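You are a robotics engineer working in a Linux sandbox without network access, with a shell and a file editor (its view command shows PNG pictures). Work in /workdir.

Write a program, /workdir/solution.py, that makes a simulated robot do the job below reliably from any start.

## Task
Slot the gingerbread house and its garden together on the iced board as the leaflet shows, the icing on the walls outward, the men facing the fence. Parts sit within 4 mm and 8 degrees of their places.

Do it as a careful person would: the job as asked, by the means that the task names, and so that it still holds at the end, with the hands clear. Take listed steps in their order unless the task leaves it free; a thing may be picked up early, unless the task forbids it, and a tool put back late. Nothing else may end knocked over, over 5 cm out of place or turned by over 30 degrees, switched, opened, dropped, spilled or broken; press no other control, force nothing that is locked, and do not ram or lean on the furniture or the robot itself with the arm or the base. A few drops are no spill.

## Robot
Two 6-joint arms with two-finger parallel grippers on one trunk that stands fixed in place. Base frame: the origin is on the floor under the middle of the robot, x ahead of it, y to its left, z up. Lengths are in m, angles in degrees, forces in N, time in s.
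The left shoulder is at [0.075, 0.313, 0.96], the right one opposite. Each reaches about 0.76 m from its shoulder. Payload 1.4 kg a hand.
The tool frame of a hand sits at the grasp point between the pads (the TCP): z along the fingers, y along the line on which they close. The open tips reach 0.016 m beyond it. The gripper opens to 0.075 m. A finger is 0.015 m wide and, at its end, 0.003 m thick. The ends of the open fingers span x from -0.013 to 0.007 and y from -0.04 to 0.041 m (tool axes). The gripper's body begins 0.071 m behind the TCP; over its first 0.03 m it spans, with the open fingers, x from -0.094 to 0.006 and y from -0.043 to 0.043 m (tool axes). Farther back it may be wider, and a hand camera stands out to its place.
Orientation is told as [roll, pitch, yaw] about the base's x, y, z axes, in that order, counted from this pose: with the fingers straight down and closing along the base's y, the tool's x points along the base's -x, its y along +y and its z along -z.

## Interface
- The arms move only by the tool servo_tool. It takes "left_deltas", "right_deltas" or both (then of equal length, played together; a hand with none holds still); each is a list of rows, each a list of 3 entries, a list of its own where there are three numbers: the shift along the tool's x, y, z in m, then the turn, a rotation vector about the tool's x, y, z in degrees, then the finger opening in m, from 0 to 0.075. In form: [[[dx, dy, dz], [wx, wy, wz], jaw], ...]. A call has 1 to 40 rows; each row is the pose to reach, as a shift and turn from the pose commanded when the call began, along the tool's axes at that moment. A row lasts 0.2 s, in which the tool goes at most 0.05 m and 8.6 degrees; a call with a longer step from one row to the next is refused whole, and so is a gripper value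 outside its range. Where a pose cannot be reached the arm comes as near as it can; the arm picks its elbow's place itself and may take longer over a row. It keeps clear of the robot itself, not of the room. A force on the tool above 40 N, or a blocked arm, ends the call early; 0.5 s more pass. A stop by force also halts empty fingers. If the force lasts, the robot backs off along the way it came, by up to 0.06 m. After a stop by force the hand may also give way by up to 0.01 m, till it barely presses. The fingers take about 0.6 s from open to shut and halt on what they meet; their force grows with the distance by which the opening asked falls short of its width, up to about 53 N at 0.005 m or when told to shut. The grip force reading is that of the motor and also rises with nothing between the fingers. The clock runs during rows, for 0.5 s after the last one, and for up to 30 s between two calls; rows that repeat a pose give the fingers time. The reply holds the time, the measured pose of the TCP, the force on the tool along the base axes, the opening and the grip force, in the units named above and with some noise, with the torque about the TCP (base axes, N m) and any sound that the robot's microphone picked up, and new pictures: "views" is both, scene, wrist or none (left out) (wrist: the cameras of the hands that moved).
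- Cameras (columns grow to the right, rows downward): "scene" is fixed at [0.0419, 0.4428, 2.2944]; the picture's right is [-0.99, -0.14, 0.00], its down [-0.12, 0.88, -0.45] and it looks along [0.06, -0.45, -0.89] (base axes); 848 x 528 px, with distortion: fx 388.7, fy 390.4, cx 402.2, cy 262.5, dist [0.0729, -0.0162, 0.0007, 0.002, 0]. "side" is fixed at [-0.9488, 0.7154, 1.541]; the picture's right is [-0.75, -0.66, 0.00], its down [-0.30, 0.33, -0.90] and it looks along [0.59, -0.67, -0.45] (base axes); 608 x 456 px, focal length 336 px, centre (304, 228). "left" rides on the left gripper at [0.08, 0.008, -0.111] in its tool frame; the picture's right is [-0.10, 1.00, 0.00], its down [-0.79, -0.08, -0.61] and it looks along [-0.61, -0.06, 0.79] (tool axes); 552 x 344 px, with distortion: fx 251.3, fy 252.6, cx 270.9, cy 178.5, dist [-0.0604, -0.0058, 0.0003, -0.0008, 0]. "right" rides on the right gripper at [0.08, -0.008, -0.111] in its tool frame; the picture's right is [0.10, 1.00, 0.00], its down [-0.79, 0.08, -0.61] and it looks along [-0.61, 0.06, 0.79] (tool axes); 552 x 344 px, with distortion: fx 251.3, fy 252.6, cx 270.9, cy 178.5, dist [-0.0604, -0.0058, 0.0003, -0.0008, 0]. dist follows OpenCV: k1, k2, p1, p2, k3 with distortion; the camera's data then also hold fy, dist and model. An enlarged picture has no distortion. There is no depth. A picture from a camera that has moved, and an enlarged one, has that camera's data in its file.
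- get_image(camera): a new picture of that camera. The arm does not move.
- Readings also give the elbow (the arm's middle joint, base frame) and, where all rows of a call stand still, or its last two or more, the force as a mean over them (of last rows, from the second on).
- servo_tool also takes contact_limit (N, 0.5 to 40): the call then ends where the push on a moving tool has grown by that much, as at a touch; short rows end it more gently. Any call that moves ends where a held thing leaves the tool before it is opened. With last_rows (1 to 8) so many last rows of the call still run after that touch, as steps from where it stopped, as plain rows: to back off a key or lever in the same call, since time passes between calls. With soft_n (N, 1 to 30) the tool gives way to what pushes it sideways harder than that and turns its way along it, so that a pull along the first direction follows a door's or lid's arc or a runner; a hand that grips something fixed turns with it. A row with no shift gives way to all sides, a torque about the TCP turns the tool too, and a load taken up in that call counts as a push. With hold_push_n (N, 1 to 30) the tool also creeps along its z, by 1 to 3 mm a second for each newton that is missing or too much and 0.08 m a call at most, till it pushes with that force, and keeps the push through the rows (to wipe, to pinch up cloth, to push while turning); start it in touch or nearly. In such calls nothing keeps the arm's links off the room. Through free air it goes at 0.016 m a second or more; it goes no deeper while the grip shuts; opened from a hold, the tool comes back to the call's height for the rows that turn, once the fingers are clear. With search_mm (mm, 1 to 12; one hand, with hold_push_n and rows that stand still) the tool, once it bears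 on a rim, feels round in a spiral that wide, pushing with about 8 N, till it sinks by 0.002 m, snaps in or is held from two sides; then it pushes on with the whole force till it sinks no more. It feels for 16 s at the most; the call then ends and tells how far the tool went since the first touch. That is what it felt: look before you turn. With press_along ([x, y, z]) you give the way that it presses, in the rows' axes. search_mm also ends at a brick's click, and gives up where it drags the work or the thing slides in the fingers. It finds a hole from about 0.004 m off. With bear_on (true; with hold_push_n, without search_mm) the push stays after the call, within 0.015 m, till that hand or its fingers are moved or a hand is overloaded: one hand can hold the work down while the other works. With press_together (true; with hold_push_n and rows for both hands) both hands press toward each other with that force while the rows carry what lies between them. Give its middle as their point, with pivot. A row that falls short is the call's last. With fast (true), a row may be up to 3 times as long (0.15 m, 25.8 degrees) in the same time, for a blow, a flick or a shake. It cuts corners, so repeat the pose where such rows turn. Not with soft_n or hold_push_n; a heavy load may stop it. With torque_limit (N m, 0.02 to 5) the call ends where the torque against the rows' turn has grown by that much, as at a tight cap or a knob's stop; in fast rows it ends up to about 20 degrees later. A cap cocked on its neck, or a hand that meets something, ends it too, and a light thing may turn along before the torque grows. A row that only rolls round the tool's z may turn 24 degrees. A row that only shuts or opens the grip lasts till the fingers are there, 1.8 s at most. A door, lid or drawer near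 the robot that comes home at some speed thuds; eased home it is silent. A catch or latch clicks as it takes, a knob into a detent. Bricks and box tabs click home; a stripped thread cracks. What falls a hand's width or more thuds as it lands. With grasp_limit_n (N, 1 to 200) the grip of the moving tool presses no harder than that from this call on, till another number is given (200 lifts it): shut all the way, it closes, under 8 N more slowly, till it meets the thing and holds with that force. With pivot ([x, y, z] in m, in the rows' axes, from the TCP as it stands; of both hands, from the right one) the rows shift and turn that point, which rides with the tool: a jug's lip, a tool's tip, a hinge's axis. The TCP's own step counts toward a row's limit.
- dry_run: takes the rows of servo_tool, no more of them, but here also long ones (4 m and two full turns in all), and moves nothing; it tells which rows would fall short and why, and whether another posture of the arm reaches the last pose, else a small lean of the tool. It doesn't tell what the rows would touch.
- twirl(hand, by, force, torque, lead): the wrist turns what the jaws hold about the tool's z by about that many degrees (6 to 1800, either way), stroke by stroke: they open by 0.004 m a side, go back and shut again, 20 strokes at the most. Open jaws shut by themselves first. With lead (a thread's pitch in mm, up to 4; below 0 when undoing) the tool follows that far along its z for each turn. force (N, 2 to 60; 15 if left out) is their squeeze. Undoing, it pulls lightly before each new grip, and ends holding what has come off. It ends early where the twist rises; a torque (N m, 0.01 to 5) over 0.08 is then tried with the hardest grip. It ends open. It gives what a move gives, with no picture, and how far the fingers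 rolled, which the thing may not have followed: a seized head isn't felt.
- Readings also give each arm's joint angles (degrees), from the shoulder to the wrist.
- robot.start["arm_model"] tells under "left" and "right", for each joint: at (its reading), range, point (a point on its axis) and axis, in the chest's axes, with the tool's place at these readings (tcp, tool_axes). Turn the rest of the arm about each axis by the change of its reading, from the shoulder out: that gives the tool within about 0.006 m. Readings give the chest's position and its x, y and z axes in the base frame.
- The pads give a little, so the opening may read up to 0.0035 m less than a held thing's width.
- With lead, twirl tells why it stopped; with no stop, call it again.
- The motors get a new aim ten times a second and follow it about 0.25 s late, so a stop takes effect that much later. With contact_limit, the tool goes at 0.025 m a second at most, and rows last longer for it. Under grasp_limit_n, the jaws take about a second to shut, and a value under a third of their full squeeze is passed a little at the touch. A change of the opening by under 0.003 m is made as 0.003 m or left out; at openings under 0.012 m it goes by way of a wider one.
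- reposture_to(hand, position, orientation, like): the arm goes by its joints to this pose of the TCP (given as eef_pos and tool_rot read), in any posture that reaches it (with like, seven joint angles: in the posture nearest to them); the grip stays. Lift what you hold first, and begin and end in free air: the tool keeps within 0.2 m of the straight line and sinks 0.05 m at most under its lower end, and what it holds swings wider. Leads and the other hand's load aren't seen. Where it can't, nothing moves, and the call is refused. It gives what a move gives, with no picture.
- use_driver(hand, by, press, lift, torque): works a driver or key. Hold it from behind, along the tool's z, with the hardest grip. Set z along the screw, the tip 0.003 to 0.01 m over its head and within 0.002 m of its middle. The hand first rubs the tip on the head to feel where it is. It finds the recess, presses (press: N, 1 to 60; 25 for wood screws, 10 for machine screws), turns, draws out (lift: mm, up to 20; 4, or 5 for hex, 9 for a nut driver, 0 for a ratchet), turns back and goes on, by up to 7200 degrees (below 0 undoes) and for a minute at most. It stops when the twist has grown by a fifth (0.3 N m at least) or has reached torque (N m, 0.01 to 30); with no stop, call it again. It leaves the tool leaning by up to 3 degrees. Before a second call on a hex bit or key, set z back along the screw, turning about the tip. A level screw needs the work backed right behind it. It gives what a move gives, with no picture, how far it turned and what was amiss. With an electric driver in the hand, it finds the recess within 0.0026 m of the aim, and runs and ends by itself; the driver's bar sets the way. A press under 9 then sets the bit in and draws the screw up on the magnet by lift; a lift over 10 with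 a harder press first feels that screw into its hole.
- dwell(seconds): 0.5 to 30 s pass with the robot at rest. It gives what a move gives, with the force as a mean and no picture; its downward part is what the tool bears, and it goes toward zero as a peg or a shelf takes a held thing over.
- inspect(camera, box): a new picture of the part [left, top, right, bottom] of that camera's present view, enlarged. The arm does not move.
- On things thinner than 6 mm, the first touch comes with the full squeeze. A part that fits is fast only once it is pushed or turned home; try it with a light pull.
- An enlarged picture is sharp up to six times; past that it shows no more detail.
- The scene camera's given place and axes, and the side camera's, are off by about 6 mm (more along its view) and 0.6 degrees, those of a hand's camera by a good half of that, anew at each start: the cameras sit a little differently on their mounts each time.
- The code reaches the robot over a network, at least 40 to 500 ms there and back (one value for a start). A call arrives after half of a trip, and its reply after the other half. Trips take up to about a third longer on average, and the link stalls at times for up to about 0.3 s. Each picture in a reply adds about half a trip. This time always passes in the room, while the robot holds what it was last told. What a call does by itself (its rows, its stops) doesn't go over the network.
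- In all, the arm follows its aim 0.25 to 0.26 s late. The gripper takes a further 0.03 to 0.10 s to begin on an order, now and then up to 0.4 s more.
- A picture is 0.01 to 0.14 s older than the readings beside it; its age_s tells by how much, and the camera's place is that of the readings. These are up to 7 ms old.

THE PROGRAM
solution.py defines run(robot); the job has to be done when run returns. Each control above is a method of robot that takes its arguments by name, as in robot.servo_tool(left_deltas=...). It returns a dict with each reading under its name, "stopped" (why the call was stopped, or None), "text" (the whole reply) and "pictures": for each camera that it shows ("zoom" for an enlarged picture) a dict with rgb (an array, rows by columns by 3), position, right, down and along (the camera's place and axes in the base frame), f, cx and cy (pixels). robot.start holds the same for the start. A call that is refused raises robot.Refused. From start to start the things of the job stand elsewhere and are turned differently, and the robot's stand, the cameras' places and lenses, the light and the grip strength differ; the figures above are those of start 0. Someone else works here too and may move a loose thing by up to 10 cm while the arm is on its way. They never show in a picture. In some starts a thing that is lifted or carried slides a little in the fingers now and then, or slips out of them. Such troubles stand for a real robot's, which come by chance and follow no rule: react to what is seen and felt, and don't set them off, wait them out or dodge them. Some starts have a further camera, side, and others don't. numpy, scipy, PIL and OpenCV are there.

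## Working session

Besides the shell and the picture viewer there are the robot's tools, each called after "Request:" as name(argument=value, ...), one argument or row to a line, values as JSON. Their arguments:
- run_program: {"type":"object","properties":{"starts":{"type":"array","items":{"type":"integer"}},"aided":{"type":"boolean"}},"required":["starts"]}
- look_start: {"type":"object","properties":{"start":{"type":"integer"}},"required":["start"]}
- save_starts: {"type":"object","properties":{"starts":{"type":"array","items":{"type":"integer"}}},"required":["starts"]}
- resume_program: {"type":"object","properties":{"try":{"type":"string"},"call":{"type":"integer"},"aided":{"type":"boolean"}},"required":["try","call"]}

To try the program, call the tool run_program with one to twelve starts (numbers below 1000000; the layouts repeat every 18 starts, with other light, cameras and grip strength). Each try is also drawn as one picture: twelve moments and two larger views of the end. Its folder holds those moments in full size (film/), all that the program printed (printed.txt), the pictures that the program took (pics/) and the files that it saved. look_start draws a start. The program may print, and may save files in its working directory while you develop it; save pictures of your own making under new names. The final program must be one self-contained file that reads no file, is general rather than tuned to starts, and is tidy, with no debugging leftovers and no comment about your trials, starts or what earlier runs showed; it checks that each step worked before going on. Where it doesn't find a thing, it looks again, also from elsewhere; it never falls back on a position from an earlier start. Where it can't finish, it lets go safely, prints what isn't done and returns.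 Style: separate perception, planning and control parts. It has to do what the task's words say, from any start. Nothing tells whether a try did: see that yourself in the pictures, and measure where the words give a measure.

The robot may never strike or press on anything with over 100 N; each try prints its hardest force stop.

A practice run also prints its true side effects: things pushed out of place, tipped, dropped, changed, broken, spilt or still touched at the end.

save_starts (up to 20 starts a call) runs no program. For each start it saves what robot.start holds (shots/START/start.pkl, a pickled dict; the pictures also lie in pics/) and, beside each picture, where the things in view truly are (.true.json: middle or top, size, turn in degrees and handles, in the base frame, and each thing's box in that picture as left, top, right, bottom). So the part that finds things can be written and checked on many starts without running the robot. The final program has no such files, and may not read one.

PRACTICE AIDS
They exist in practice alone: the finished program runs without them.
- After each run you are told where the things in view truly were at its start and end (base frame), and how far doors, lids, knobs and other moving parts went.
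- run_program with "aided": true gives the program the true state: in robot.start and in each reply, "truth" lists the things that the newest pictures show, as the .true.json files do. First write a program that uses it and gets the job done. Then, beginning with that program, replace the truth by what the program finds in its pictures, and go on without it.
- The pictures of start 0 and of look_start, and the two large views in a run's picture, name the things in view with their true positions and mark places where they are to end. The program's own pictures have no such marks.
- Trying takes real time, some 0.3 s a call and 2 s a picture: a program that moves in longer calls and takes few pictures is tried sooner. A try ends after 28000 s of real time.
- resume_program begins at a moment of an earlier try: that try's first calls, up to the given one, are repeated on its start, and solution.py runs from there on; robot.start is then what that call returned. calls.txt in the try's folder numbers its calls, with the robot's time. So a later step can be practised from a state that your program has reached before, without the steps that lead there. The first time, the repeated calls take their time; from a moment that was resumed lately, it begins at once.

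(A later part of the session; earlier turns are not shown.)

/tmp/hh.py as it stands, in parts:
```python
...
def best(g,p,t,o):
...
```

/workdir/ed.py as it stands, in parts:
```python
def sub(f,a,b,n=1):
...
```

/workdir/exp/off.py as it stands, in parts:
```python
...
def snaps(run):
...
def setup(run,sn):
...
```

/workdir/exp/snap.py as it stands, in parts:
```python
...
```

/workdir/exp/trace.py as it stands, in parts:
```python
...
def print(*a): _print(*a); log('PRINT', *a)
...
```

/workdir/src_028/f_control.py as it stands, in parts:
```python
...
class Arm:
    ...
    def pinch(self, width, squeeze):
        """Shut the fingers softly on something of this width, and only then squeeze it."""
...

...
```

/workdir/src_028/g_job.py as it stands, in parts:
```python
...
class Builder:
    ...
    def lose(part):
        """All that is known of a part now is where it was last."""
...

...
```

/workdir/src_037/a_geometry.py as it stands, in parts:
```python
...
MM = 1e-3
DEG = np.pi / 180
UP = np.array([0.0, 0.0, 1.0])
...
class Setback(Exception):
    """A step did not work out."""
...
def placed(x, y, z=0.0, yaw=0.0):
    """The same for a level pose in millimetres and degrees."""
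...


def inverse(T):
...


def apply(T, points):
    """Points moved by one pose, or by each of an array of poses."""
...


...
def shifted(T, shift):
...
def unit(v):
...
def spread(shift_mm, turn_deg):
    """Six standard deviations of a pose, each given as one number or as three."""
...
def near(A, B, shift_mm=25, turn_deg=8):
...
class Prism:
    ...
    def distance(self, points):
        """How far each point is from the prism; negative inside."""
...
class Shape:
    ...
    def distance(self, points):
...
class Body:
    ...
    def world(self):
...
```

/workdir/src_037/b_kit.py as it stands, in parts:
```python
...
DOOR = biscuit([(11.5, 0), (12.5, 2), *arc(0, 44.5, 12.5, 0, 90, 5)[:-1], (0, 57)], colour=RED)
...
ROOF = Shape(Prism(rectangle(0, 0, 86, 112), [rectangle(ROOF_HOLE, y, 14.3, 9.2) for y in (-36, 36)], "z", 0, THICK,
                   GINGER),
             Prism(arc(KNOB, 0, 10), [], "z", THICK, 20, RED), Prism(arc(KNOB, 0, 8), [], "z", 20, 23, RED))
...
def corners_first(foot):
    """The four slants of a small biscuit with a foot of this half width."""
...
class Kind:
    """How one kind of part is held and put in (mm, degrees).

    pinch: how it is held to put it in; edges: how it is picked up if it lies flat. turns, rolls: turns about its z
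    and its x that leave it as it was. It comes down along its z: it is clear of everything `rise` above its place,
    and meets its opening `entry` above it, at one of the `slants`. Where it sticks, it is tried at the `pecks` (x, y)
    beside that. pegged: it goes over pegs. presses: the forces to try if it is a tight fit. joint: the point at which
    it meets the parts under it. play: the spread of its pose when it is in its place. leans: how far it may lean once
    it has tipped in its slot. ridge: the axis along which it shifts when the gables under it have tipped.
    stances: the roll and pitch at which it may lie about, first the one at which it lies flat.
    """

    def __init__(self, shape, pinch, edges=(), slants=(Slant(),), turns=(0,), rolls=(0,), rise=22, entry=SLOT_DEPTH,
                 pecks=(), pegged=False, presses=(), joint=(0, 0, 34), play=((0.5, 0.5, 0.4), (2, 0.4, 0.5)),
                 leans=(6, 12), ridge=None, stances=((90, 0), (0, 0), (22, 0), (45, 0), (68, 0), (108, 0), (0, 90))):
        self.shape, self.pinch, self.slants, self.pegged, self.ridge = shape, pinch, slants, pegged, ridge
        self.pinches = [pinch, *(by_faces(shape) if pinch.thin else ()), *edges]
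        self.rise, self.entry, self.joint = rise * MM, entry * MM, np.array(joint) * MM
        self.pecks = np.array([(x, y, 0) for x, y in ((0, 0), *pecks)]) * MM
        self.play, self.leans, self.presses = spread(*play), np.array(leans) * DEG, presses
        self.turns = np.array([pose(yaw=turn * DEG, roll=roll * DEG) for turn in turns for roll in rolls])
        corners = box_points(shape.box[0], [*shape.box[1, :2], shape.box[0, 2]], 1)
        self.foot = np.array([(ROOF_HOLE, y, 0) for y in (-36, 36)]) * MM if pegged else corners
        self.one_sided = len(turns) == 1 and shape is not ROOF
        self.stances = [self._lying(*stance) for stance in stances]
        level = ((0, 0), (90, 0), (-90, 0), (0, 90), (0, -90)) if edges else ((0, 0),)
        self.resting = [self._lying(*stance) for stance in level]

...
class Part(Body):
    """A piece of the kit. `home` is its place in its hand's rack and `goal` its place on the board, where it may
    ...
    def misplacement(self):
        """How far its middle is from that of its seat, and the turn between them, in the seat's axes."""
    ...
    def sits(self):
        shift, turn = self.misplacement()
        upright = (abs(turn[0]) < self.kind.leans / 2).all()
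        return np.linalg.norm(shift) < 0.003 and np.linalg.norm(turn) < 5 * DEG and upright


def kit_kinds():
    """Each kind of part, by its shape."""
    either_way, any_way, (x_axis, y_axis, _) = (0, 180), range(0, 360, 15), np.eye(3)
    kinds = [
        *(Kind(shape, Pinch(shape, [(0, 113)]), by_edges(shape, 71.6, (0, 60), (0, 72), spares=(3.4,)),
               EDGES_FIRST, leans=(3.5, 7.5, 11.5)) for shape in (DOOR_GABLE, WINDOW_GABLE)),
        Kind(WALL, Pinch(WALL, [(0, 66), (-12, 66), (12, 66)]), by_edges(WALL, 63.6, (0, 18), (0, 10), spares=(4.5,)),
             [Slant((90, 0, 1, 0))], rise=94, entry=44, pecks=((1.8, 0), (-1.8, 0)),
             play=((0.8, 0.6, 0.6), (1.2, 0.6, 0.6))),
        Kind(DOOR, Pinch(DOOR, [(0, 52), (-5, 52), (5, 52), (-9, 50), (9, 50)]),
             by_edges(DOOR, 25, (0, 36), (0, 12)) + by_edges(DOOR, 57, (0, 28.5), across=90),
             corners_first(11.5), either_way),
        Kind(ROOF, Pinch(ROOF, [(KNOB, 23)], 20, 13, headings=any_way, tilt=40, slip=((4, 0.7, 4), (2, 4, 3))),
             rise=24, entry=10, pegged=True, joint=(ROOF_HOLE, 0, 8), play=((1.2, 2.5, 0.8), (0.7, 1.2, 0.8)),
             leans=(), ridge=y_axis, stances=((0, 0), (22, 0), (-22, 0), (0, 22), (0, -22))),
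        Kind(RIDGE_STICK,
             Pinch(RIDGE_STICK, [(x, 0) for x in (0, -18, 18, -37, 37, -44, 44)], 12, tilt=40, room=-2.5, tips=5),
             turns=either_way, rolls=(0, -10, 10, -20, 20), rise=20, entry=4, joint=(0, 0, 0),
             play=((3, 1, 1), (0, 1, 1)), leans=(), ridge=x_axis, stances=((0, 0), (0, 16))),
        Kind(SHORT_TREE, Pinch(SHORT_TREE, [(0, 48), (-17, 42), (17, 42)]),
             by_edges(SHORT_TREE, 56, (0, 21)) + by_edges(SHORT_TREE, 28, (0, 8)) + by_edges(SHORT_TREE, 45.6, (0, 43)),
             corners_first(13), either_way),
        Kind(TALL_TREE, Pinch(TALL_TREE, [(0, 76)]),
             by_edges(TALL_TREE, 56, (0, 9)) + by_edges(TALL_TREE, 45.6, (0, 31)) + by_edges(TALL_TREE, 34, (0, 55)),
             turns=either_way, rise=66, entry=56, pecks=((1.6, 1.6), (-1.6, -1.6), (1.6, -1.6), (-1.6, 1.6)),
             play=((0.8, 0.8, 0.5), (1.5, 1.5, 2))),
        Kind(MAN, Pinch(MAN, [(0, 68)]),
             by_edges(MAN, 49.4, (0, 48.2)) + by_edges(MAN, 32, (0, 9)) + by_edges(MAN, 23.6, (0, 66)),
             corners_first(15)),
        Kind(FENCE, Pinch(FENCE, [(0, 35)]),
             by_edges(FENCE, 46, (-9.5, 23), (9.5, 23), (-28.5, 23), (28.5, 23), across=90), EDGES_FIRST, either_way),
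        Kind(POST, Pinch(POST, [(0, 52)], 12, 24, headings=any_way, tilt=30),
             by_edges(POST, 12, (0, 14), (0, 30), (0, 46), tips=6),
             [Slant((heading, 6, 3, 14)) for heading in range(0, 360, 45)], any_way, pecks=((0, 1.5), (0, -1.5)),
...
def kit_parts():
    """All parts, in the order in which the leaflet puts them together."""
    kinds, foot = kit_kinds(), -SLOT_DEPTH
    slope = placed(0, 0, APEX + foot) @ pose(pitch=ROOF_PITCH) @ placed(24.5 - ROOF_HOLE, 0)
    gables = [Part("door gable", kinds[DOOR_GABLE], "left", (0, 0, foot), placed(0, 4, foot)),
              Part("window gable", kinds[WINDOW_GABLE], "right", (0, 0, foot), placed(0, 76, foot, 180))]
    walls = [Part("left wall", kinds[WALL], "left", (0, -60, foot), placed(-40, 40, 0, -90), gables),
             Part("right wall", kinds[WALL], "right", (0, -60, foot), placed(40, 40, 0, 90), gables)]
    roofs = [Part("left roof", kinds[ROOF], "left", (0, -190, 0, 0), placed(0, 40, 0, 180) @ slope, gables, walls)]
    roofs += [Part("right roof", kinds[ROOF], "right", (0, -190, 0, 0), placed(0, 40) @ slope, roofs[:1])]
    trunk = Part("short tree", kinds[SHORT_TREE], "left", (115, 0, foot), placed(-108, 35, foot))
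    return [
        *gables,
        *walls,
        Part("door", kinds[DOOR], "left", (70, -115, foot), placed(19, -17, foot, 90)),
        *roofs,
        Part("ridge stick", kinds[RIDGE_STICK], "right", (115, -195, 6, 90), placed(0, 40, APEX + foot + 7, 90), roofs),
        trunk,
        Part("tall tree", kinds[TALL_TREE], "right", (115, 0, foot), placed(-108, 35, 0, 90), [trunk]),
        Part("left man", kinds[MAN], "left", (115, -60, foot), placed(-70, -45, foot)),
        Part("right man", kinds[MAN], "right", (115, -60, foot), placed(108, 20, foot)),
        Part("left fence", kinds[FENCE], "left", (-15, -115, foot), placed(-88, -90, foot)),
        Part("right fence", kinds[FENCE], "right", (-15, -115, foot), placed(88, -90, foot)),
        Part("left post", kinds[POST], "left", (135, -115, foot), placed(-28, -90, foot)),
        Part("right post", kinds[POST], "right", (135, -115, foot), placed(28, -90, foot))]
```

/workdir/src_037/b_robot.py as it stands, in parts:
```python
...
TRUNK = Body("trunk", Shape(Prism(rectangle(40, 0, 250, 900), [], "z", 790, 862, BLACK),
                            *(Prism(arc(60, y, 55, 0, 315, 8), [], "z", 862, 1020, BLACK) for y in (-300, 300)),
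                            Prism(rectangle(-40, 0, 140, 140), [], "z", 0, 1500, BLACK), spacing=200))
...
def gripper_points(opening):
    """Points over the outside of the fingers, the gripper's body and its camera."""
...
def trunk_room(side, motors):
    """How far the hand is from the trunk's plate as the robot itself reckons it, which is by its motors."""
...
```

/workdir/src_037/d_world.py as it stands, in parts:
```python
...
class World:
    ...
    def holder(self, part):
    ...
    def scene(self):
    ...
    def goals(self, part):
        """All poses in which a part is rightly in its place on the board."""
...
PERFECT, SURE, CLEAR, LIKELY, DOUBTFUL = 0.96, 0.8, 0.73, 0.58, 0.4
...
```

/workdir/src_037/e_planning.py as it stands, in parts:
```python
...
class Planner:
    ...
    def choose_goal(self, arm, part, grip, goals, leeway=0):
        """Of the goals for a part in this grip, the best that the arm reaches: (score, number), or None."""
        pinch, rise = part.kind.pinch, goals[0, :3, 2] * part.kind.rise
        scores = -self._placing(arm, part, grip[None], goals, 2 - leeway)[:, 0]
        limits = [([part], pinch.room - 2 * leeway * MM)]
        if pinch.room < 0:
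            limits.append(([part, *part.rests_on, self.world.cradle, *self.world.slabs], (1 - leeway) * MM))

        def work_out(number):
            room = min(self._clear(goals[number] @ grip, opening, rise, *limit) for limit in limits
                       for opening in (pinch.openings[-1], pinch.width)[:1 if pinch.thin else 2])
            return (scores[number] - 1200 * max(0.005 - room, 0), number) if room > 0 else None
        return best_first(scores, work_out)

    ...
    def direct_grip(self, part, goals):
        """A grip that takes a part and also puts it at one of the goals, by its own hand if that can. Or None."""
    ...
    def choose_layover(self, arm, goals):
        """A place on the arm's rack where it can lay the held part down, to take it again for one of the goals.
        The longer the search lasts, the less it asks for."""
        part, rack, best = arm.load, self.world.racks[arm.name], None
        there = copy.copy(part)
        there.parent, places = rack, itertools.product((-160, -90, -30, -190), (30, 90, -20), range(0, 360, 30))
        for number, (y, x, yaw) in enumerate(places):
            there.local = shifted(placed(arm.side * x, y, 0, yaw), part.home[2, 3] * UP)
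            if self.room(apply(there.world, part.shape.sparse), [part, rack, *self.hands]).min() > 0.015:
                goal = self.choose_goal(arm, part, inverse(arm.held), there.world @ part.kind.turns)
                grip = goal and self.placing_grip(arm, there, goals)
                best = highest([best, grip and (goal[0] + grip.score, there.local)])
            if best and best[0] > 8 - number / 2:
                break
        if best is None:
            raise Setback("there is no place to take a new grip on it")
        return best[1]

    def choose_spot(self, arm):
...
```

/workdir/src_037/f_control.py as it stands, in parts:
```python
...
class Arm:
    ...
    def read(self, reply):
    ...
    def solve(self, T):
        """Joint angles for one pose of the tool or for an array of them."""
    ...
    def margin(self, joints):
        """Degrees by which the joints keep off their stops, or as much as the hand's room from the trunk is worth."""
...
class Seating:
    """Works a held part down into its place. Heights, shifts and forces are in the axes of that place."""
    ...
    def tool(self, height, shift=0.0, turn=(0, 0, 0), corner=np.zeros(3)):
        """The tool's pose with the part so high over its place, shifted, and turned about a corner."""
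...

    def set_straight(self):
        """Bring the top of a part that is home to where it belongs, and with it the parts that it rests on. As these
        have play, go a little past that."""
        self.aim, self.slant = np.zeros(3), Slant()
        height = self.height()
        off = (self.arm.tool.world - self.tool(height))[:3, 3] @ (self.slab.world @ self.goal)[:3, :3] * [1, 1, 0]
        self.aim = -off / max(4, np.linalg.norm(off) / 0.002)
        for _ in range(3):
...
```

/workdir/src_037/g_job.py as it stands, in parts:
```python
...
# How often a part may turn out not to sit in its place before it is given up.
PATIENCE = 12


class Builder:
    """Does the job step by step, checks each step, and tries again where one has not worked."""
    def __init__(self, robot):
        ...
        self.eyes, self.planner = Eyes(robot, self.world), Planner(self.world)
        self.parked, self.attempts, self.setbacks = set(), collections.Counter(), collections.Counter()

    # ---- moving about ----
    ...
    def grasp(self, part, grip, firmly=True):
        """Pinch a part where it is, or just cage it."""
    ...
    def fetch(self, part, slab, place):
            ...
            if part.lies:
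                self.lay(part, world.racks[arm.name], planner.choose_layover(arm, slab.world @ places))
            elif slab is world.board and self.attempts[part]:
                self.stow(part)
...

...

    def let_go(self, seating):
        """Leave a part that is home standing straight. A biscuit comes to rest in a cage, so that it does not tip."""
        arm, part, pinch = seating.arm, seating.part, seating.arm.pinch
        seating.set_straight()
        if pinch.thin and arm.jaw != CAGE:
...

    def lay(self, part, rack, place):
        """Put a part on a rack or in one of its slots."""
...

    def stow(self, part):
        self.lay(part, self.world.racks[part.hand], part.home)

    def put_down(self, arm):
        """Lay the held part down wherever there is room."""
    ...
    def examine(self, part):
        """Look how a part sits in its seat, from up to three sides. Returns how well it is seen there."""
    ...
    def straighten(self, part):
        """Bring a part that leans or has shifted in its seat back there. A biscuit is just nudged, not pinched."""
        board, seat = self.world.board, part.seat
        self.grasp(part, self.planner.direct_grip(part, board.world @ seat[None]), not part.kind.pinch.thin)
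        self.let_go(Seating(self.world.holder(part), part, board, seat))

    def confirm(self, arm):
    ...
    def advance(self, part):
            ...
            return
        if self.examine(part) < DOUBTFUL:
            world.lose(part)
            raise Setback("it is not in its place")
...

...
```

```bash
cd /workdir && sed -n 1,60p exp/off.py; cat src/b_robot.py | sed -n 60,145p; awk '$1>=205 && $1<=232' runs/037_start416/log.txt | cut -c1-100
```

```text
"offline perception harness: replays stored pictures with the world state at that moment"
import sys,os,time; sys.path.insert(0,'/workdir')
exec(open('/workdir/lib.py').read()); exec(open('/workdir/exp/snap.py').read())
class Fake:
    Refused=Exception
    def __init__(s,run): s.run=run; s.start=pickle.load(open('/workdir/shots/0/start.pkl','rb')); s.next={}
    def get_image(s,camera): return dict(pictures={camera:loadpic(s.next[camera])})
    def inspect(s,camera,box):
        d=loadpic(s.next[camera]); l,t,r,b=box; k=552/(r-l); f=d['f']*k; cx=(d['cx']-l)*k; cy=(d['cy']-t)*k
        K=np.array([[d['f'],0,d['cx']-.5],[0,d.get('fy',d['f']),d['cy']-.5],[0,0,1]]); K2=np.array([[f,0,cx-.5],[0,f,cy-.5],[0,0,1]])
        m=cv2.initUndistortRectifyMap(K,np.array(d['dist']),None,K2,(552,int((b-t)*k)),cv2.CV_32FC1)
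        return dict(pictures=dict(zoom=dict(rgb=cv2.remap(d['rgb'],*m,cv2.INTER_CUBIC),f=f,cx=cx,cy=cy)))
def snaps(run):
    out=[]
    with open(run+'/snaps.pkl','rb') as f:
        while True:
            try: out.append(pickle.load(f))
            except EOFError: break
    files=sorted((f[:-4] for f in glob.glob(run+'/pics/*.png') if '/000_' not in f),key=lambda f:int(os.path.basename(f).split('_')[0]))
    for s,f in zip([s for s in out if s['tag']=='pic'],files): s['file']=f
    return out
def mmdeg(s): return '[%s]' % ' '.join('%.1f' % v for v in np.r_[s[:3] / MM, s[3:] / DEG])
def setup(run,sn):
    R=Fake(run); B=Builder(R); snap_put(B,sn['s']); R.next[sn.get('cam')]=sn.get('file')
    return B,B.arms.get(sn.get('cam'))
def main_slab(B,arm):
    pic=B.eyes.latest[arm]; c=arm.camera.world; p=c[:3,3]+c[:3,2]*(B.world.table-c[2,3])/min(c[2,2],-.3)
    if arm.load is None: return min(B.world.slabs,key=lambda s:np.linalg.norm(apply(s.world,s.shape.box.mean(0))-(p+arm.tool.world[:3,3])/2))
    return min(B.world.slabs,key=lambda s:np.linalg.norm(apply(s.world,s.shape.box.mean(0))-arm.tool.world[:3,3]))
def view(B,arm,k=2,pic=None,bodies=None):
    pic=pic or B.eyes.latest[arm]; sc=B.world.scene(); cs=[Contour(pic,b,sc) for b in bodies or sc]
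    for c in cs: c.match(3)
    return draw(pic,cs,k)
def crop(im,pic,pts,k=2,size=(400,400),pad=15):
    px=pic.project(pts); c=(px.min(0)+px.max(0))/2*k; r=(np.ptp(px,axis=0).max()/2+pad)*k
    return cv2.resize(cv2.getRectSubPix(np.ascontiguousarray(im),(int(2*r),int(2*r)),(float(c[0]),float(c[1]))),size,interpolation=cv2.INTER_CUBIC)
    wrist = T[..., :3, 3] - HAND_LENGTH * z - TCP_OUT * x - ARM_BASE * [1, side, 1]
    azimuth = np.arctan2(wrist[..., 1], wrist[..., 0])
    out, across = arm_plane(azimuth)
    lean = np.arctan2(dot(z, out), -z[..., 2])
    far = dot(wrist, out) - SHOULDER_OUT - WRIST * np.sin(lean)
    high = wrist[..., 2] + WRIST * np.cos(lean)
    bend = np.arccos(np.clip((far ** 2 + high ** 2 - UPPER_ARM ** 2 - FOREARM ** 2) / (2 * UPPER_ARM * FOREARM), -1, 1))
    shoulder = np.arctan2(far, high) - np.arctan2(FOREARM * np.sin(bend), UPPER_ARM + FOREARM * np.cos(bend))
    elbow = bend + FOREARM_BEND
    back = -np.cos(lean)[..., None] * out - np.sin(lean)[..., None] * UP
    return np.stack([-side * azimuth, shoulder, elbow, np.pi - shoulder - elbow - lean,
                     np.pi / 2 + side * np.arcsin(np.clip(dot(z, across), -1, 1)),
                     -side * np.arctan2(dot(x, np.cross(z, back)), dot(x, back))], -1)


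def joint_margin(joints):
    """Degrees by which the joints keep off their stops, and the elbow off the straight arm."""
    stops = np.minimum(joints - JOINT_RANGE[:, 0], JOINT_RANGE[:, 1] - joints).min(-1)
    return np.minimum(stops, (joints[..., 2] - FOREARM_BEND) / 2 - 6 * DEG) / DEG


def jacobian(side, joints):
    """Shift and turn of the tool, in its own axes, for a unit turn of each joint."""
    here = tool_pose(side, joints)
    return np.array([gap(here, T) for T in tool_pose(side, joints + np.eye(6) * 1e-5)]).T / 1e-5


# A finger (mm, tool frame): the x of its flat front, its thickness by z, and the x of its back by z.
FINGER_FRONT, FINGER_END = 5.4, 13.7
FINGER_THICKNESS = [(2.9, FINGER_END), (2.9, 12), (7.6, -14), (14.4, -30), (22.7, -50), (23.3, -58), (23.3, -66)]
FINGER_BACK = [(-6.6, FINGER_END), (-9.4, 10), (-18.1, 0), (-27.9, -15), (-37.4, -30), (-48.5, -45), (-72, -55),
               (-94, -66)]


def finger_shape(side):
    """The two faces of a finger that make its outline for the hand's camera, with its pad at y = 0."""
    front = [(0, -66), (0, FINGER_END), *((side * y, z) for y, z in FINGER_THICKNESS)]
    pad = [(FINGER_FRONT, -66), (FINGER_FRONT, FINGER_END), *FINGER_BACK]
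    return Shape(Prism(front, [], "x", FINGER_FRONT - 0.2, FINGER_FRONT, BLACK),
                 Prism(pad, [], "y", min(0, side * 0.2), max(0, side * 0.2), BLACK))


FINGERS = {side: finger_shape(side) for side in (-1, 1)}
FINGER_HULL = [(-9, FINGER_END), (-94, -64)]
GRIPPER = Shape(Prism([(FINGER_FRONT, -66), (FINGER_FRONT, FINGER_END), *FINGER_BACK], [], "y", -11, 11, BLACK),
                Prism([(8, -50), (8, -110), (-8, -110), (-8, -280), (-80, -280), (-80, -110), (-94, -110), (-94, -60),
                       (-60, -50)], [], "y", -45, 45, BLACK),
                Prism(rectangle(85, -122, 46, 48), [], "y", -32, 32, BLACK), spacing=10)
TRUNK = Body("trunk", Shape(Prism(rectangle(40, 0, 250, 900), [], "z", 790, 862, BLACK),
                            *(Prism(arc(60, y, 55, 0, 315, 8), [], "z", 862, 1020, BLACK) for y in (-300, 300)),
                            Prism(rectangle(-40, 0, 140, 140), [], "z", 0, 1500, BLACK), spacing=200))


def box_points(low, high, spacing):
    axes = [np.linspace(a, b, int(np.ceil((b - a) / spacing)) + 1) for a, b in zip(low, high)]
    grid = np.stack(np.meshgrid(*axes), -1).reshape(-1, 3)
    return grid[((grid == low) | (grid == high)).any(1)]


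@functools.lru_cache
def gripper_points(opening):
    """Points over the outside of the fingers, the gripper's body and its camera."""
    parts = [box_points((-94, -45, -110), (8, 45, -70), 15), box_points((-80, -38, -200), (-8, 38, -110), 24),
             box_points((62, -32, -146), (108, 32, -98), 12)]
    for z in (16, 12, 8, 4, 0, -5, -10, -16, -22, -29, -36, -44, -52, -60):
        thick, back = (np.interp(-z, [-p[1] for p in line], [p[0] for p in line])
                       for line in (FINGER_THICKNESS, FINGER_HULL))
        ring = box_points((back, 0, z), (FINGER_FRONT + 1, thick, z), 6 if z > -20 else 10) + [0, opening / MM / 2, 0]
        parts += [ring, ring * [1, -1, 1]]
    return np.vstack(parts) * MM


@functools.lru_cache
def gripper_tree(opening):
    return KDTree(gripper_points(opening))


HAND_CORNERS = np.vstack([box_points((-94, -45, -110), (8, 45, -70), 52),
                          box_points((62, -32, -146), (108, 32, -98), 64),
                          box_points((-80, -38, -200), (-8, 38, -150), 80)]) * MM


def trunk_room(side, motors):
    """How far the hand is from the trunk's plate as the robot itself reckons it, which is by its motors."""
    points = apply(tool_pose(side, motors), HAND_CORNERS)
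    return np.linalg.norm(np.maximum(points[..., ::2] - TRUNK.shape.prisms[0].box[1, ::2], 0), axis=-1).min(-1)
  208      track right right rack True 0.61,0.61,0.81 0.445 -0.321 -78.2 res [-0.7 -1.1 0.4 0.3 -0.0
  208     align right ridge stick right rack True -1.00 hold [0.2 -0.1 -3.0 0.0 0.8 0.0]  #23  
  208    > work_home 
  210     line  [0.7 -0.2 20.2 -0.2 0.5 0.0] 
  212     push  [-2.7 -0.7 16.0 -0.0 0.9 0.0] 
  213     push  [-1.3 -0.7 11.9 0.1 0.8 -0.3] 
  215     line  [-1.3 -1.0 10.3 0.0 0.5 -0.3] 
  216     push  [-3.1 0.2 6.0 -0.1 0.8 -0.3] 
  218     push  [-2.7 0.3 5.9 -0.1 1.3 -0.3] 
  219     push  [-2.9 0.1 4.6 0.1 0.5 0.0] 
  219    work_home  True 
  221      line  [-2.0 0.5 7.1 -0.1 0.9 -0.2] 
  222      line  [-1.9 0.4 7.1 0.0 0.9 -0.2] 
  224      line  [-1.9 0.4 7.1 0.0 0.9 -0.1] 
  224     set_straight  [2.3 0.5 1.1 -0.1 0.9 0.1] 
  226     set_jaw  21.2 
  228   carry ridge stick right rack done (11.5s)
  228   choose_handle board left [-40.  40.   7.] lean 0 n 6 
```

```bash
cd /workdir && cat > /tmp/a326.py <<'E'
exec(open('/workdir/exp/off.py').read())
for run,t in (('runs/037_start326',188),('runs/037_start416',208)):
    S=[s for s in snaps(run) if s['tag']=='pic']
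    print([ (round(s.get('t',0)),s['cam']) for s in S[18:34]])
    sn=[s for s in S if abs(s.get('t',0)-t)<3][-1]
    B,arm=setup(run,sn); W=B.world; part=arm.load; rack=W.racks['right']; P=B.planner
    g=P.choose_goal(arm,part,inverse(arm.held),rack.world@part.home@part.kind.turns,2); print('goal',g, part.name)
    print('now height', (inverse(rack.world)@part.world)[:3,3]/MM)
    for k in range(len(part.kind.turns)):
        T=rack.world@part.home@part.kind.turns[k]@inverse(arm.held)
        if not near(T,arm.tool.world,60,8): continue
        for h in (28,15,0):
            Th=shifted(T,UP*h*MM); pts=apply(Th,gripper_points(0.012))
            d={b.name:b.shape.distance(apply(inverse(b.world),pts)) for b in W.scene()+[TRUNK] if b not in (part,*P.hands)}
            print(k,h,'margin %.1f'%arm.margin(arm.solve(Th)),'trunk %.0f'%(trunk_room(arm.side,arm.solve(Th)-arm.offsets)/MM),[(n,round(v.min()/MM),(gripper_points(0.012)[v.argmin()]/MM).round().tolist()) for n,v in sorted(d.items(),key=lambda x:x[1].min())[:4]])
E
OMP_NUM_THREADS=1 timeout 300 python -u /tmp/a326.py; grep -n -E '^ *(1[0-9][0-9]) ' runs/037_start326/calls.txt | sed -n 1,3p | cut -c1-200; head -c 600 runs/037_start326/calls.txt
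```

```text
[(102, 'right'), (102, 'right'), (109, 'right'), (109, 'right'), (117, 'right'), (138, 'right'), (150, 'right'), (150, 'right'), (176, 'left'), (176, 'right'), (176, 'left'), (188, 'right'), (226, 'left'), (257, 'left'), (261, 'left'), (285, 'right')]
goal None ridge stick
now height [-115.223  -201.9536   38.5929]
5 28 margin 25.5 trunk 61 [('right post', 0, [-94.0, 15.0, -70.0]), ('trunk', 11, [6.0, 9.0, 16.0]), ('right man', 29, [-94.0, 0.0, -110.0]), ('right rack', 31, [-9.0, -9.0, 16.0])]
5 15 margin 27.8 trunk 61 [('right post', 0, [-94.0, 15.0, -70.0]), ('trunk', 12, [6.0, 9.0, 16.0]), ('right rack', 18, [-9.0, -9.0, 16.0]), ('right man', 28, [-94.0, 0.0, -110.0])]
5 0 margin 30.5 trunk 53 [('right post', 0, [-94.0, 15.0, -70.0]), ('right rack', 3, [-9.0, -9.0, 16.0]), ('trunk', 21, [6.0, 10.0, 8.0]), ('right man', 23, [-80.0, 0.0, -155.0])]
6 28 margin 25.3 trunk 64 [('right post', 1, [-94.0, 15.0, -70.0]), ('trunk', 11, [6.0, 9.0, 16.0]), ('right man', 29, [-94.0, 0.0, -110.0]), ('right rack', 30, [-9.0, -9.0, 16.0])]
6 15 margin 27.7 trunk 63 [('right post', 1, [-94.0, 15.0, -70.0]), ('trunk', 12, [6.0, 9.0, 16.0]), ('right rack', 17, [-9.0, -9.0, 16.0]), ('right man', 28, [-94.0, 0.0, -110.0])]
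6 0 margin 30.3 trunk 57 [('right post', 1, [-94.0, 15.0, -70.0]), ('right rack', 2, [-9.0, -9.0, 16.0]), ('trunk', 20, [6.0, 10.0, 8.0]), ('right wall', 24, [-80.0, -38.0, -155.0])]
7 28 margin 24.5 trunk 58 [('right post', -1, [-94.0, 15.0, -70.0]), ('trunk', 11, [6.0, 9.0, 16.0]), ('right man', 29, [-94.0, 0.0, -110.0]), ('right rack', 30, [-9.0, 9.0, 16.0])]
7 15 margin 26.8 trunk 56 [('right post', -1, [-94.0, 15.0, -70.0]), ('trunk', 12, [6.0, 9.0, 16.0]), ('right rack', 17, [-9.0, 9.0, 16.0]), ('right man', 28, [-94.0, -15.0, -110.0])]
7 0 margin 26.0 trunk 46 [('right post', -1, [-94.0, 15.0, -70.0]), ('right rack', 2, [-9.0, 9.0, 16.0]), ('trunk', 22, [6.0, 10.0, 4.0]), ('right man', 25, [-80.0, 0.0, -155.0])]
[(110, 'right'), (110, 'right'), (118, 'right'), (118, 'right'), (124, 'right'), (148, 'right'), (162, 'right'), (162, 'right'), (194, 'left'), (194, 'right'), (194, 'left'), (208, 'right'), (237, 'left'), (270, 'left'), (275, 'left'), (301, 'right')]
goal None ridge stick
now height [-110.4602 -199.3844   32.8974]
0 28 margin 26.6 trunk 56 [('right post', 0, [-94.0, 15.0, -70.0]), ('trunk', 10, [6.0, 9.0, 16.0]), ('right man', 30, [-94.0, 0.0, -110.0]), ('right rack', 30, [-9.0, -9.0, 16.0])]
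0 15 margin 29.0 trunk 56 [('right post', 0, [-94.0, 15.0, -70.0]), ('trunk', 11, [6.0, 9.0, 16.0]), ('right rack', 17, [-9.0, -9.0, 16.0]), ('right man', 29, [-94.0, 0.0, -110.0])]
0 0 margin 27.7 trunk 49 [('right post', 0, [-94.0, 15.0, -70.0]), ('right rack', 2, [-9.0, -9.0, 16.0]), ('trunk', 20, [6.0, 10.0, 8.0]), ('right man', 24, [-80.0, 0.0, -155.0])]
2 28 margin 26.3 trunk 60 [('right post', 1, [-94.0, 15.0, -70.0]), ('trunk', 10, [6.0, 9.0, 16.0]), ('right rack', 29, [-9.0, -9.0, 16.0]), ('right man', 30, [-94.0, 0.0, -110.0])]
2 15 margin 28.7 trunk 58 [('right post', 1, [-94.0, 15.0, -70.0]), ('trunk', 11, [6.0, 9.0, 16.0]), ('right rack', 16, [-9.0, -9.0, 16.0]), ('right man', 29, [-94.0, 0.0, -110.0])]
2 0 margin 31.2 trunk 54 [('right rack', 1, [-9.0, -9.0, 16.0]), ('right post', 1, [-94.0, 15.0, -70.0]), ('trunk', 19, [6.0, 10.0, 8.0]), ('right wall', 25, [-80.0, -38.0, -155.0])]
4 28 margin 25.0 trunk 63 [('right post', 3, [-94.0, 15.0, -70.0]), ('trunk', 11, [6.0, 9.0, 16.0]), ('right rack', 26, [-94.0, -45.0, -70.0]), ('right wall', 30, [-94.0, -45.0, -110.0])]
4 15 margin 27.3 trunk 59 [('right post', 0, [-94.0, 30.0, -83.0]), ('trunk', 11, [6.0, 9.0, 16.0]), ('right rack', 13, [-94.0, -45.0, -70.0]), ('right wall', 27, [-80.0, -38.0, -155.0])]
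4 0 margin 25.5 trunk 45 [('right rack', -2, [-94.0, -45.0, -70.0]), ('right post', 0, [-94.0, 30.0, -83.0]), ('right wall', 14, [-80.0, -38.0, -155.0]), ('trunk', 19, [6.0, 9.0, 12.0])]
100:100 228.0 s servo_tool
101:101 229.1 s servo_tool
102:102 230.5 s servo_tool
1 6.3 s reposture_to
2 10.2 s servo_tool
3 11.1 s reposture_to
4 13.1 s servo_tool
5 13.3 s get_image
6 17.1 s servo_tool
7 17.2 s get_image
8 23.4 s servo_tool
9 29.7 s servo_tool
10 29.8 s get_image
11 34.2 s servo_tool
12 34.3 s get_image
13 39.1 s servo_tool
14 41.3 s servo_tool
15 41.4 s get_image
16 61.3 s inspect
17 61.7 s inspect
18 62.2 s inspect
19 66.8 s servo_tool
20 66.9 s get_image
21 67.2 s inspect
22 71.7 s servo_tool
23 73.5 s servo_tool
24 73.7 s get_image
25 77.7 s inspect
26 81.1 s servo_tool
27 81.2 s get_image
28 81.5 s inspect
29 85.1 s servo_tool
30 85.2 s get_image
31 
```

```bash
cd /workdir
grep -n -A3 'def unit' src/a_geometry.py; cat > /tmp/e1.py <<'E'
from ed import *
k='src/b_kit.py'
sub(k,'''    it has tipped in its slot. ridge: the axis along which it shifts when the gables under it have tipped.
    stances: the roll and pitch at which it may lie about, first the one at which it lies flat.
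''','''    it has tipped in its slot, and upright: how far it may be left leaning. ridge: the axis along which it shifts when
    the gables under it have tipped. stances: the roll and pitch at which it may lie about, the flat one first.
''')
sub(k,'''                 leans=(6, 12), ridge=None, stances=((90, 0), (0, 0), (22, 0), (45, 0), (68, 0), (108, 0), (0, 90))):
''','''                 leans=(6, 12), upright=6, ridge=None,
                 stances=((90, 0), (0, 0), (22, 0), (45, 0), (68, 0), (108, 0), (0, 90))):
''')
sub(k,"self.play, self.leans, self.presses = spread(*play), np.array(leans) * DEG, presses","self.play, self.leans, self.upright, self.presses = spread(*play), np.array(leans) * DEG, upright * DEG, presses")
sub(k,'''        upright = (abs(turn[0]) < self.kind.leans / 2).all()
        return np.linalg.norm(shift) < 0.003 and np.linalg.norm(turn) < 5 * DEG and upright
''','''        return np.linalg.norm(shift) < 0.003 and np.linalg.norm(turn) < 6 * DEG and abs(turn[0]) < self.kind.upright
''')
sub(k,"EDGES_FIRST, leans=(3.5, 7.5, 11.5)) for","EDGES_FIRST, leans=(3.5, 7.5, 11.5), upright=1.75) for")
sub(k,"play=((0.8, 0.6, 0.6), (1.2, 0.6, 0.6))),","play=((0.8, 0.6, 0.6), (1.2, 0.6, 0.6)), upright=3),")
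sub(k,"corners_first(13), either_way),","corners_first(13), either_way, upright=3),")
sub(k,"play=((0.8, 0.8, 0.5), (1.5, 1.5, 2))),","play=((0.8, 0.8, 0.5), (1.5, 1.5, 2)), upright=3),")
sub(k,'''    roofs = [Part("left roof", kinds[ROOF], "left", (0, -190, 0, 0), placed(0, 40, 0, 180) @ slope, gables, walls)]
''','''    door = Part("door", kinds[DOOR], "left", (70, -115, foot), placed(19, -17, foot, 90))
    roofs = [Part("left roof", kinds[ROOF], "left", (0, -190, 0, 0), placed(0, 40, 0, 180) @ slope, gables,
                  [*walls, door])]
''')
sub(k,'''        Part("door", kinds[DOOR], "left", (70, -115, foot), placed(19, -17, foot, 90)),
''','''        door,
''')
c='src/f_control.py'
sub(c,'''    def set_straight(self):
        """Bring the top of a part that is home to where it belongs, and with it the parts that it rests on. As these
        have play, go a little past that."""
''','''    def set_straight(self, past):
        """Bring the top of a part that is home to where it belongs, and with it the parts that it rests on. As these
        have play, go a little past that: by so much at the most."""
''')
sub(c,"self.aim = -off / max(4, np.linalg.norm(off) / 0.002)","self.aim = -unit(off) * min(np.linalg.norm(off) / 4, past)")
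j='src/g_job.py'
sub(j,'''PATIENCE = 12
''','''PATIENCE = 12
# How far a part that leans is at first pushed past the upright.
OVERSHOOT = 0.002
''')
sub(j,'''        self.parked, self.attempts, self.setbacks = set(), collections.Counter(), collections.Counter()
''','''        self.parked, self.nudges = set(), {}
        self.attempts, self.setbacks = collections.Counter(), collections.Counter()
''')
sub(j,"def let_go(self, seating):","def let_go(self, seating, past=OVERSHOOT):")
sub(j,"seating.set_straight()","seating.set_straight(past)",0)
sub(j,'''        """Bring a part that leans or has shifted in its seat back there. A biscuit is just nudged, not pinched."""
        board, seat = self.world.board, part.seat
        self.grasp(part, self.planner.direct_grip(part, board.world @ seat[None]), not part.kind.pinch.thin)
        self.let_go(Seating(self.world.holder(part), part, board, seat))
''','''        """Bring a part that leans or has shifted in its seat back there. A biscuit is just nudged, not pinched:
        farther than last time if it has fallen back since, and less far if it has tipped over to the other side."""
        board, seat, shift = self.world.board, part.seat, part.misplacement()[0]
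        self.grasp(part, self.planner.direct_grip(part, board.world @ seat[None]), not part.kind.pinch.thin)
        before, past = self.nudges.get(part, (0 * shift, OVERSHOOT))
        past = np.clip(past + np.sign(shift @ before) * MM, 0, 0.005)
        self.nudges[part] = shift, past
        self.let_go(Seating(self.world.holder(part), part, board, seat), past)
''')
sub(j,"        if self.examine(part) < DOUBTFUL:\n            world.lose(part)","        if self.examine(part) < (LIKELY if part.lies else DOUBTFUL):\n            world.lose(part)")
sub(j,'''                self.lay(part, world.racks[arm.name], planner.choose_layover(arm, slab.world @ places))
''','''                self.lay_over(arm, slab.world @ places)
''')
sub(j,'''    def stow(self, part):
''','''    def lay_over(self, arm, goals):
        """Lay the held part down to take it again: where that gives a grip for one of the goals, or else anywhere."""
        place = self.planner.choose_layover(arm, goals)
        if place is None:
            self.put_down(arm)
        else:
            self.lay(arm.load, self.world.racks[arm.name], place)

    def stow(self, part):
''')
p='src/e_planning.py'
sub(p,'''        if best is None:
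            raise Setback("there is no place to take a new grip on it")
        return best[1]
''','''        return best and best[1]
''')
sub(p,'''        """A place on the arm's rack where it can lay the held part down, to take it again for one of the goals.
        The longer the search lasts, the less it asks for."""''','''        """A place on the arm's rack where it can lay the held part down, to take it again for one of the goals,
        or None. The longer the search lasts, the less it asks for."""''')
sub(p,"limits.append(([part, *part.rests_on, self.world.cradle, *self.world.slabs], (1 - leeway) * MM))","limits.append(([part, *part.rests_on, self.world.cradle, *self.world.slabs], 0.0045))")
E
PYTHONPATH=. python /tmp/e1.py; grep -n "set_straight\|choose_layover" exp/*.py | cut -c1-170; cat exp.sh; sed -n 1,200p exp/sim.py | head -80
```

```text
88:def unit(v):
89-    return v / np.maximum(np.linalg.norm(v, axis=-1, keepdims=True), 1e-12)
90-
91-
exp/simstick.py:9:_cl=Planner.choose_layover
exp/simstick.py:11:Planner.choose_layover=cl
exp/trace.py:73:traced(Seating, 'set_straight', lambda s, r, *a: mmdeg(gap(s.tool(s.height()), s.arm.tool.world)))
#!/bin/bash
# usage: exp.sh [file.py]  -> solution.py = src/[a-y] + tracing + file (may redefine main(B))
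cat src/[a-y]_*.py exp/snap.py exp/trace.py $1 > solution.py
"offline planning harness: perfect perception, exact motion"
import sys,os; sys.path.insert(0,'/workdir'); os.chdir('/workdir')
from lib import *
import time
np.set_printoptions(precision=1,suppress=True,linewidth=200)
def layout(n):
    T={}
    for f in glob.glob(f'shots/{n}/pics/*.true.json'):
        d=json.load(open(f)); d=d if isinstance(d,list) else d.get('things',d)
        for t in d: T[(t['name'],tuple(t['centre']))]=t
    return lambda nm:[t for (k,_),t in sorted(T.items(),key=lambda kv:-kv[0][1][1]) if k==nm]
V=int(os.environ.get('V',0)); S={}
def note(k,v,f=min): S['cur'][k]=f(S['cur'].get(k,v),v)
def follow(self,path,free=False):
    P=S['B'].planner; pts=P.hand_points(self); T=tool_pose(self.side,np.array(path))
    skip=[self.tool,self.load]+([] if S['travel'] else S['B'].world.slabs+[p for p in S['B'].world.parts if p is S.get('part') or self.load is not None])
    r=P.room(apply(T,pts),skip).min()*1e3
    if S['travel']: note('room',r)
    note('marg',joint_margin(np.array(path)-self.offsets).min()); S['rows']+=len(path)+3
    self.motors=path[-1]-self.offsets; self.opening=self.jaw if self.jaw else self.opening; self.reckon(); return np.zeros(6)
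Arm.follow=follow
def set_jaw(self,o,s=0): self.jaw=min(o,WIDE_OPEN); self.opening=self.jaw
Arm.set_jaw=set_jaw
def shut(self,w,s=0): self.jaw=0; self.opening=w
Arm.shut=shut
_line=Arm.line
def line(self,*g,**k):
    r=_line(self,*g,**k); note('miss',np.linalg.norm(gap(g[-1],self.tool.world)[:3])*1e3,max); return r
Arm.line=line
def work_home(self): self.arm.line(self.tool(0)); return True
Seating.work_home=work_home
_move=Builder.move
def move(self,arm,j):
    arm.back_out(); S['travel']=True
    try: _move(self,arm,j)
    finally: S['travel']=False
Builder.move=move
for nm in('locate','align','track','refit_held','confirm'): setattr(Eyes,nm,lambda *a,**k:True)
Eyes.picture=lambda s,arm:s.latest[arm]
Arm.rest=Eyes.examine=Eyes.refit_seated=Eyes.refit_loose=lambda *a,**k:True
_g=Builder.grasp
def grasp(self,part,r,*a):
    S['part']=part
    if r:
        k=part.kind; c=S['cur']; c['score']=r.score; c['lean']=np.arccos(min(1,-r.pose[:3,2]@r.pinch.way))/DEG; c['open']=r.opening/MM
        if r.arm.name!=part.hand or r.pinch is not k.pinch: c.setdefault('h',[]).append(r.arm.name[0]+':'+pname(k,r.pinch))
    return _g(self,part,r,*a)
Builder.grasp=grasp
def pname(k,p): return 'std' if p is k.pinch else ('edge%d' if p.dip else 'face%d')%k.pinches.index(p)
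_cm=Planner.choose_meeting
def cm(self,g,goals):
    t0=time.process_time(); T,r=_cm(self,g,goals); t=r.arm
    S['cur'].setdefault('h',[]).append('>%s:%s m%.0f/%.0f e%.0f %.0fs'%(t.name[0],pname(g.load.kind,r.pinch),g.margin(g.solve(T@inverse(g.held))),t.margin(t.solve(T@r.pose)),1e3*self._between_hands(inverse(g.held),g.pinch,r.pose,r.pinch),time.process_time()-t0)); return T,r
Planner.choose_meeting=cm
_wd=Planner.widest
_lg=Builder.let_go
def lg(self,st):
    _lg(self,st); S['cur']['rel']=st.arm.jaw/MM
Builder.let_go=lg
_ch=Planner.choose_handle
def ch(self,slab,st):
    r=_ch(self,slab,st); S['cur'].setdefault('h',[]).append('%s(%.0f,%.0f)t%.0f %d/%d'%(r[1].name[0],*r[2][:2,3]*1e3,np.arcsin(r[2][2,0])/DEG,r[5],len(st))); return r
Planner.choose_handle=ch
_cs=Planner.choose_slant
def cs(self,st,att):
    r=_cs(self,st,att); S['cur']['slants']=len({id(_cs(self,st,k)) for k in range(8)}); T=st.slanted(r,st.part.kind.entry)
    S['cur']['smarg']=st.arm.margin(st.arm.solve(T)); S['cur']['sroom']=self.room(apply(T,self.hand_points(st.arm)),[st.part,st.slab,*self.hands,*st.part.rests_on]).min()*1e3; return r
Planner.choose_slant=cs
_w=Builder.watch
def watch(self,arm,later):
    w=_w(self,arm,later); part=arm.load
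    if w is None: S['cur']['NOWATCH']=1; return w
    eye=w.camera.world[:3,3]; pts=apply(part.world,part.shape.sparse); lens=self.eyes.latest[w]
    S['cur']['face']=abs(unit(pts.mean(0)-eye)@arm.tool.world[:3,1])*100
    sc=[b for b in self.world.scene() if b is not part and b is not w.tool]
    S['cur']['vis']=(lens.shows(lens.project(pts))&~hidden(eye,pts,sc)).mean()*100
    return w
Builder.watch=watch
_rt=Planner.route
def rt(self,arm,goal):
```

```bash
cd /workdir && cat exp/simstick.py; sed -n 80,130p exp/sim.py; cat lib.py | head -5
```

```text
"offline sweep of ridge-stick start poses: python exp/simstick.py FIRST LAST [gap]"
import sys,io,contextlib; ARGS=sys.argv[1:]; __name__='x'
exec(open('/workdir/exp/sim.py').read())
Builder.persist=_p
_cc=Planner.choose_clearing
def cc(self,part):
    r=_cc(self,part); print('clearing',r and (r[0].name,(r[1][0]-r[0].world)[:2,3]/MM)); return r
Planner.choose_clearing=cc
_cl=Planner.choose_layover
def cl(self,*a): r=_cl(self,*a); print('layover',r[:2,3]/MM); return r
Planner.choose_layover=cl
for seed in range(int(ARGS[0]),int(ARGS[1])):
    n=seed%18; B=setup(n,seed+1); B.survey(); W=B.world; rnd=np.random.default_rng(seed); p=W.parts[7]; rack=W.racks['right']; t0=time.process_time()
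    def drop(near_gap):
        for t in range(5000):
            c=apply(rack.world@p.home,np.zeros(3))+rnd.uniform(-1,1,3)*(.13 if not near_gap else .2)
            T=pose(*c[:2],W.floor(c)+.006,rnd.uniform(0,7)); pts=apply(T,p.shape.sparse); sup=W.support(c)
            outs=sorted(s.outside(pts).min() for s in W.slabs)
            if sup is W.board or (sup is None and outs[0]<0) or c[0]<.19: continue
            if near_gap and (sup is not None or outs[0]>.004): continue
            if min(o.shape.distance(apply(inverse(o.world),pts)).min() for o in [*W.others(p),W.cradle])>.003: break
        p.parent,p.local,p.seat=None,T,None; p.hang_on(sup); return c,sup
    out=io.StringIO(); gapmode=len(ARGS)>2
    with contextlib.redirect_stdout(out):
        if gapmode: p.parent,p.local=rack,p.home
        else: c,sup=drop(False)
        for slab in W.slabs[::-1]: B.persist(slab.name,lambda:B.arrange(slab),5)
        for q in W.parts[:7]: q.parent,q.local,q.seat,q.checked=W.board,q.goal,q.goal,True
        if gapmode: c,sup=drop(True)
        yaw=yaw_of(p.world)/DEG
        for k in range(6):
            if B.persist(p.name,lambda:B.advance(p),1): break
    L=out.getvalue().splitlines()
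    print(seed,'L%d'%n,c[:2]/MM,sup and sup.name,'OK' if p.fitted else 'FAILED','%.0fs'%(time.process_time()-t0),'; '.join('%dx %s'%(v,k) for k,v in collections.Counter(L).items())[:300],flush=True)
def rt(self,arm,goal):
    try: return _rt(self,arm,goal)
    except Setback:
        import traceback; print('ROUTE',arm.name,arm.joints/DEG,goal/DEG,[f.name for f in traceback.extract_stack()[-6:-2]]); raise
Planner.route=rt
def sfind(self,part):
    if part.local is not None and getattr(part,'laid',0):
        c=part.middle; part.parent=None; part.local=pose(*c[:2],self.world.floor(c),1.)@part.kind.resting[min(1,len(part.kind.resting)-1)]; part.hang_on(self.world.support(c)); part.laid=0
    part.found=True
Builder.find=sfind
_pd=Builder.put_down
def pd(self,arm):
    p=arm.load; _pd(self,arm); p.laid=1; S['cur'].setdefault('h',[]).append('PUT %s %s'%(p.name,p.middle[:2]/MM))
Builder.put_down=pd
_p=Builder.persist
def persist(self,what,step,tries):
    old=S['cur']; S['cur']=c={}; t=time.process_time(); r=_p(self,what,step,S.get('tries',1)); S['cur']=old
    bad=not r or c.get('room',9)<3 or c.get('marg',9)<2.9 or c.get('miss',0)>2 or 'NOWATCH' in c or c.get('vis',99)<40 or c.get('score',9)<3 or c.get('smarg',9)<3 or c.get('sroom',9)<1
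    if c and(V or bad or 'h' in c): print('  %-13s'%what,'' if r else 'FAILED',' '.join('%s %s'%(k,v if k=='h' else '%.0f'%v) for k,v in c.items()),'%.0fs'%(time.process_time()-t))
    if not r:
        for p in self.world.parts:
            if p.name==what: p.parent,p.local,p.seat=self.world.board,p.goal,p.goal; p.found=p.checked=True; [setattr(a,'load',None) for a in self.arms.values()]
    return True
Builder.persist=persist
STICKS={2:(.213,-.066,50),3:(.27,-.05,100),5:(.28,-.05,80),7:(.29,-.05,120),8:(.37,0,90),16:(.28,.05,70),17:(.34,-.05,100)}
def setup(n,seed):
    class R: start=pickle.load(open(f'shots/{n}/start.pkl','rb'))
    B=S['B']=Builder(R()); W=B.world; g=layout(n); rnd=np.random.default_rng(seed*100+n); S.update(cur={},travel=False,rows=0)
    def survey():
        for arm in B.arms.values():
            arm.offsets=rnd.normal(0,2.5*DEG,6)*(seed>0); arm.reckon(); p=B.eyes.latest[arm]=Picture(R.start['pictures'][arm.name],arm.camera); p.block(arm.tool,0.075)
        for slab,nm in zip(W.slabs,('iced cake board','door gable','window gable')):
            t=g(nm)[0]; slab.local=pose(*t['centre'][:2],W.table+slab.height,t['yaw']*DEG)
            for b in W.group(slab): b.found=True
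        for p,t in zip(W.parts[5:7],g('gingerbread roof')):
            p.local=pose(*t['centre'][:2],t['centre'][2]-.0115,t['yaw']*DEG,t['tilt']*DEG); p.found=True; p.hang_on(W.support(p.world[:3,3]))
        p=W.parts[7]; p.found=True
        if n in STICKS: p.local=pose(*STICKS[n][:2],W.table+.006,STICKS[n][2]*DEG)
        else: p.parent=W.racks['right']; p.local=placed(-111.5,-179,8,126) if n==13 else p.home if n not in(4,6,12) else placed(-60,-87,6,10)
        W.note_extent()
    B.survey=survey; B.first_look=lambda:None; return B
if __name__=='__main__':
    seed=int(sys.argv[2]) if len(sys.argv)>2 else 0
    for n in (range(18) if sys.argv[1]=='all' else map(int,sys.argv[1].split(','))):
        print('layout',n,flush=True); B=setup(n,seed); B.build(); B.tidy_up()
import glob,json,pickle
for _f in sorted(glob.glob('/workdir/src/[a-y]_*.py')): exec(compile(open(_f).read(),_f,'exec'))
np.set_printoptions(precision=4,suppress=True,linewidth=170)
def loadpic(base):
    p=json.load(open(base+'.json')); p['rgb']=cv2.imread(base+'.png')[:,:,::-1].copy(); return p
```

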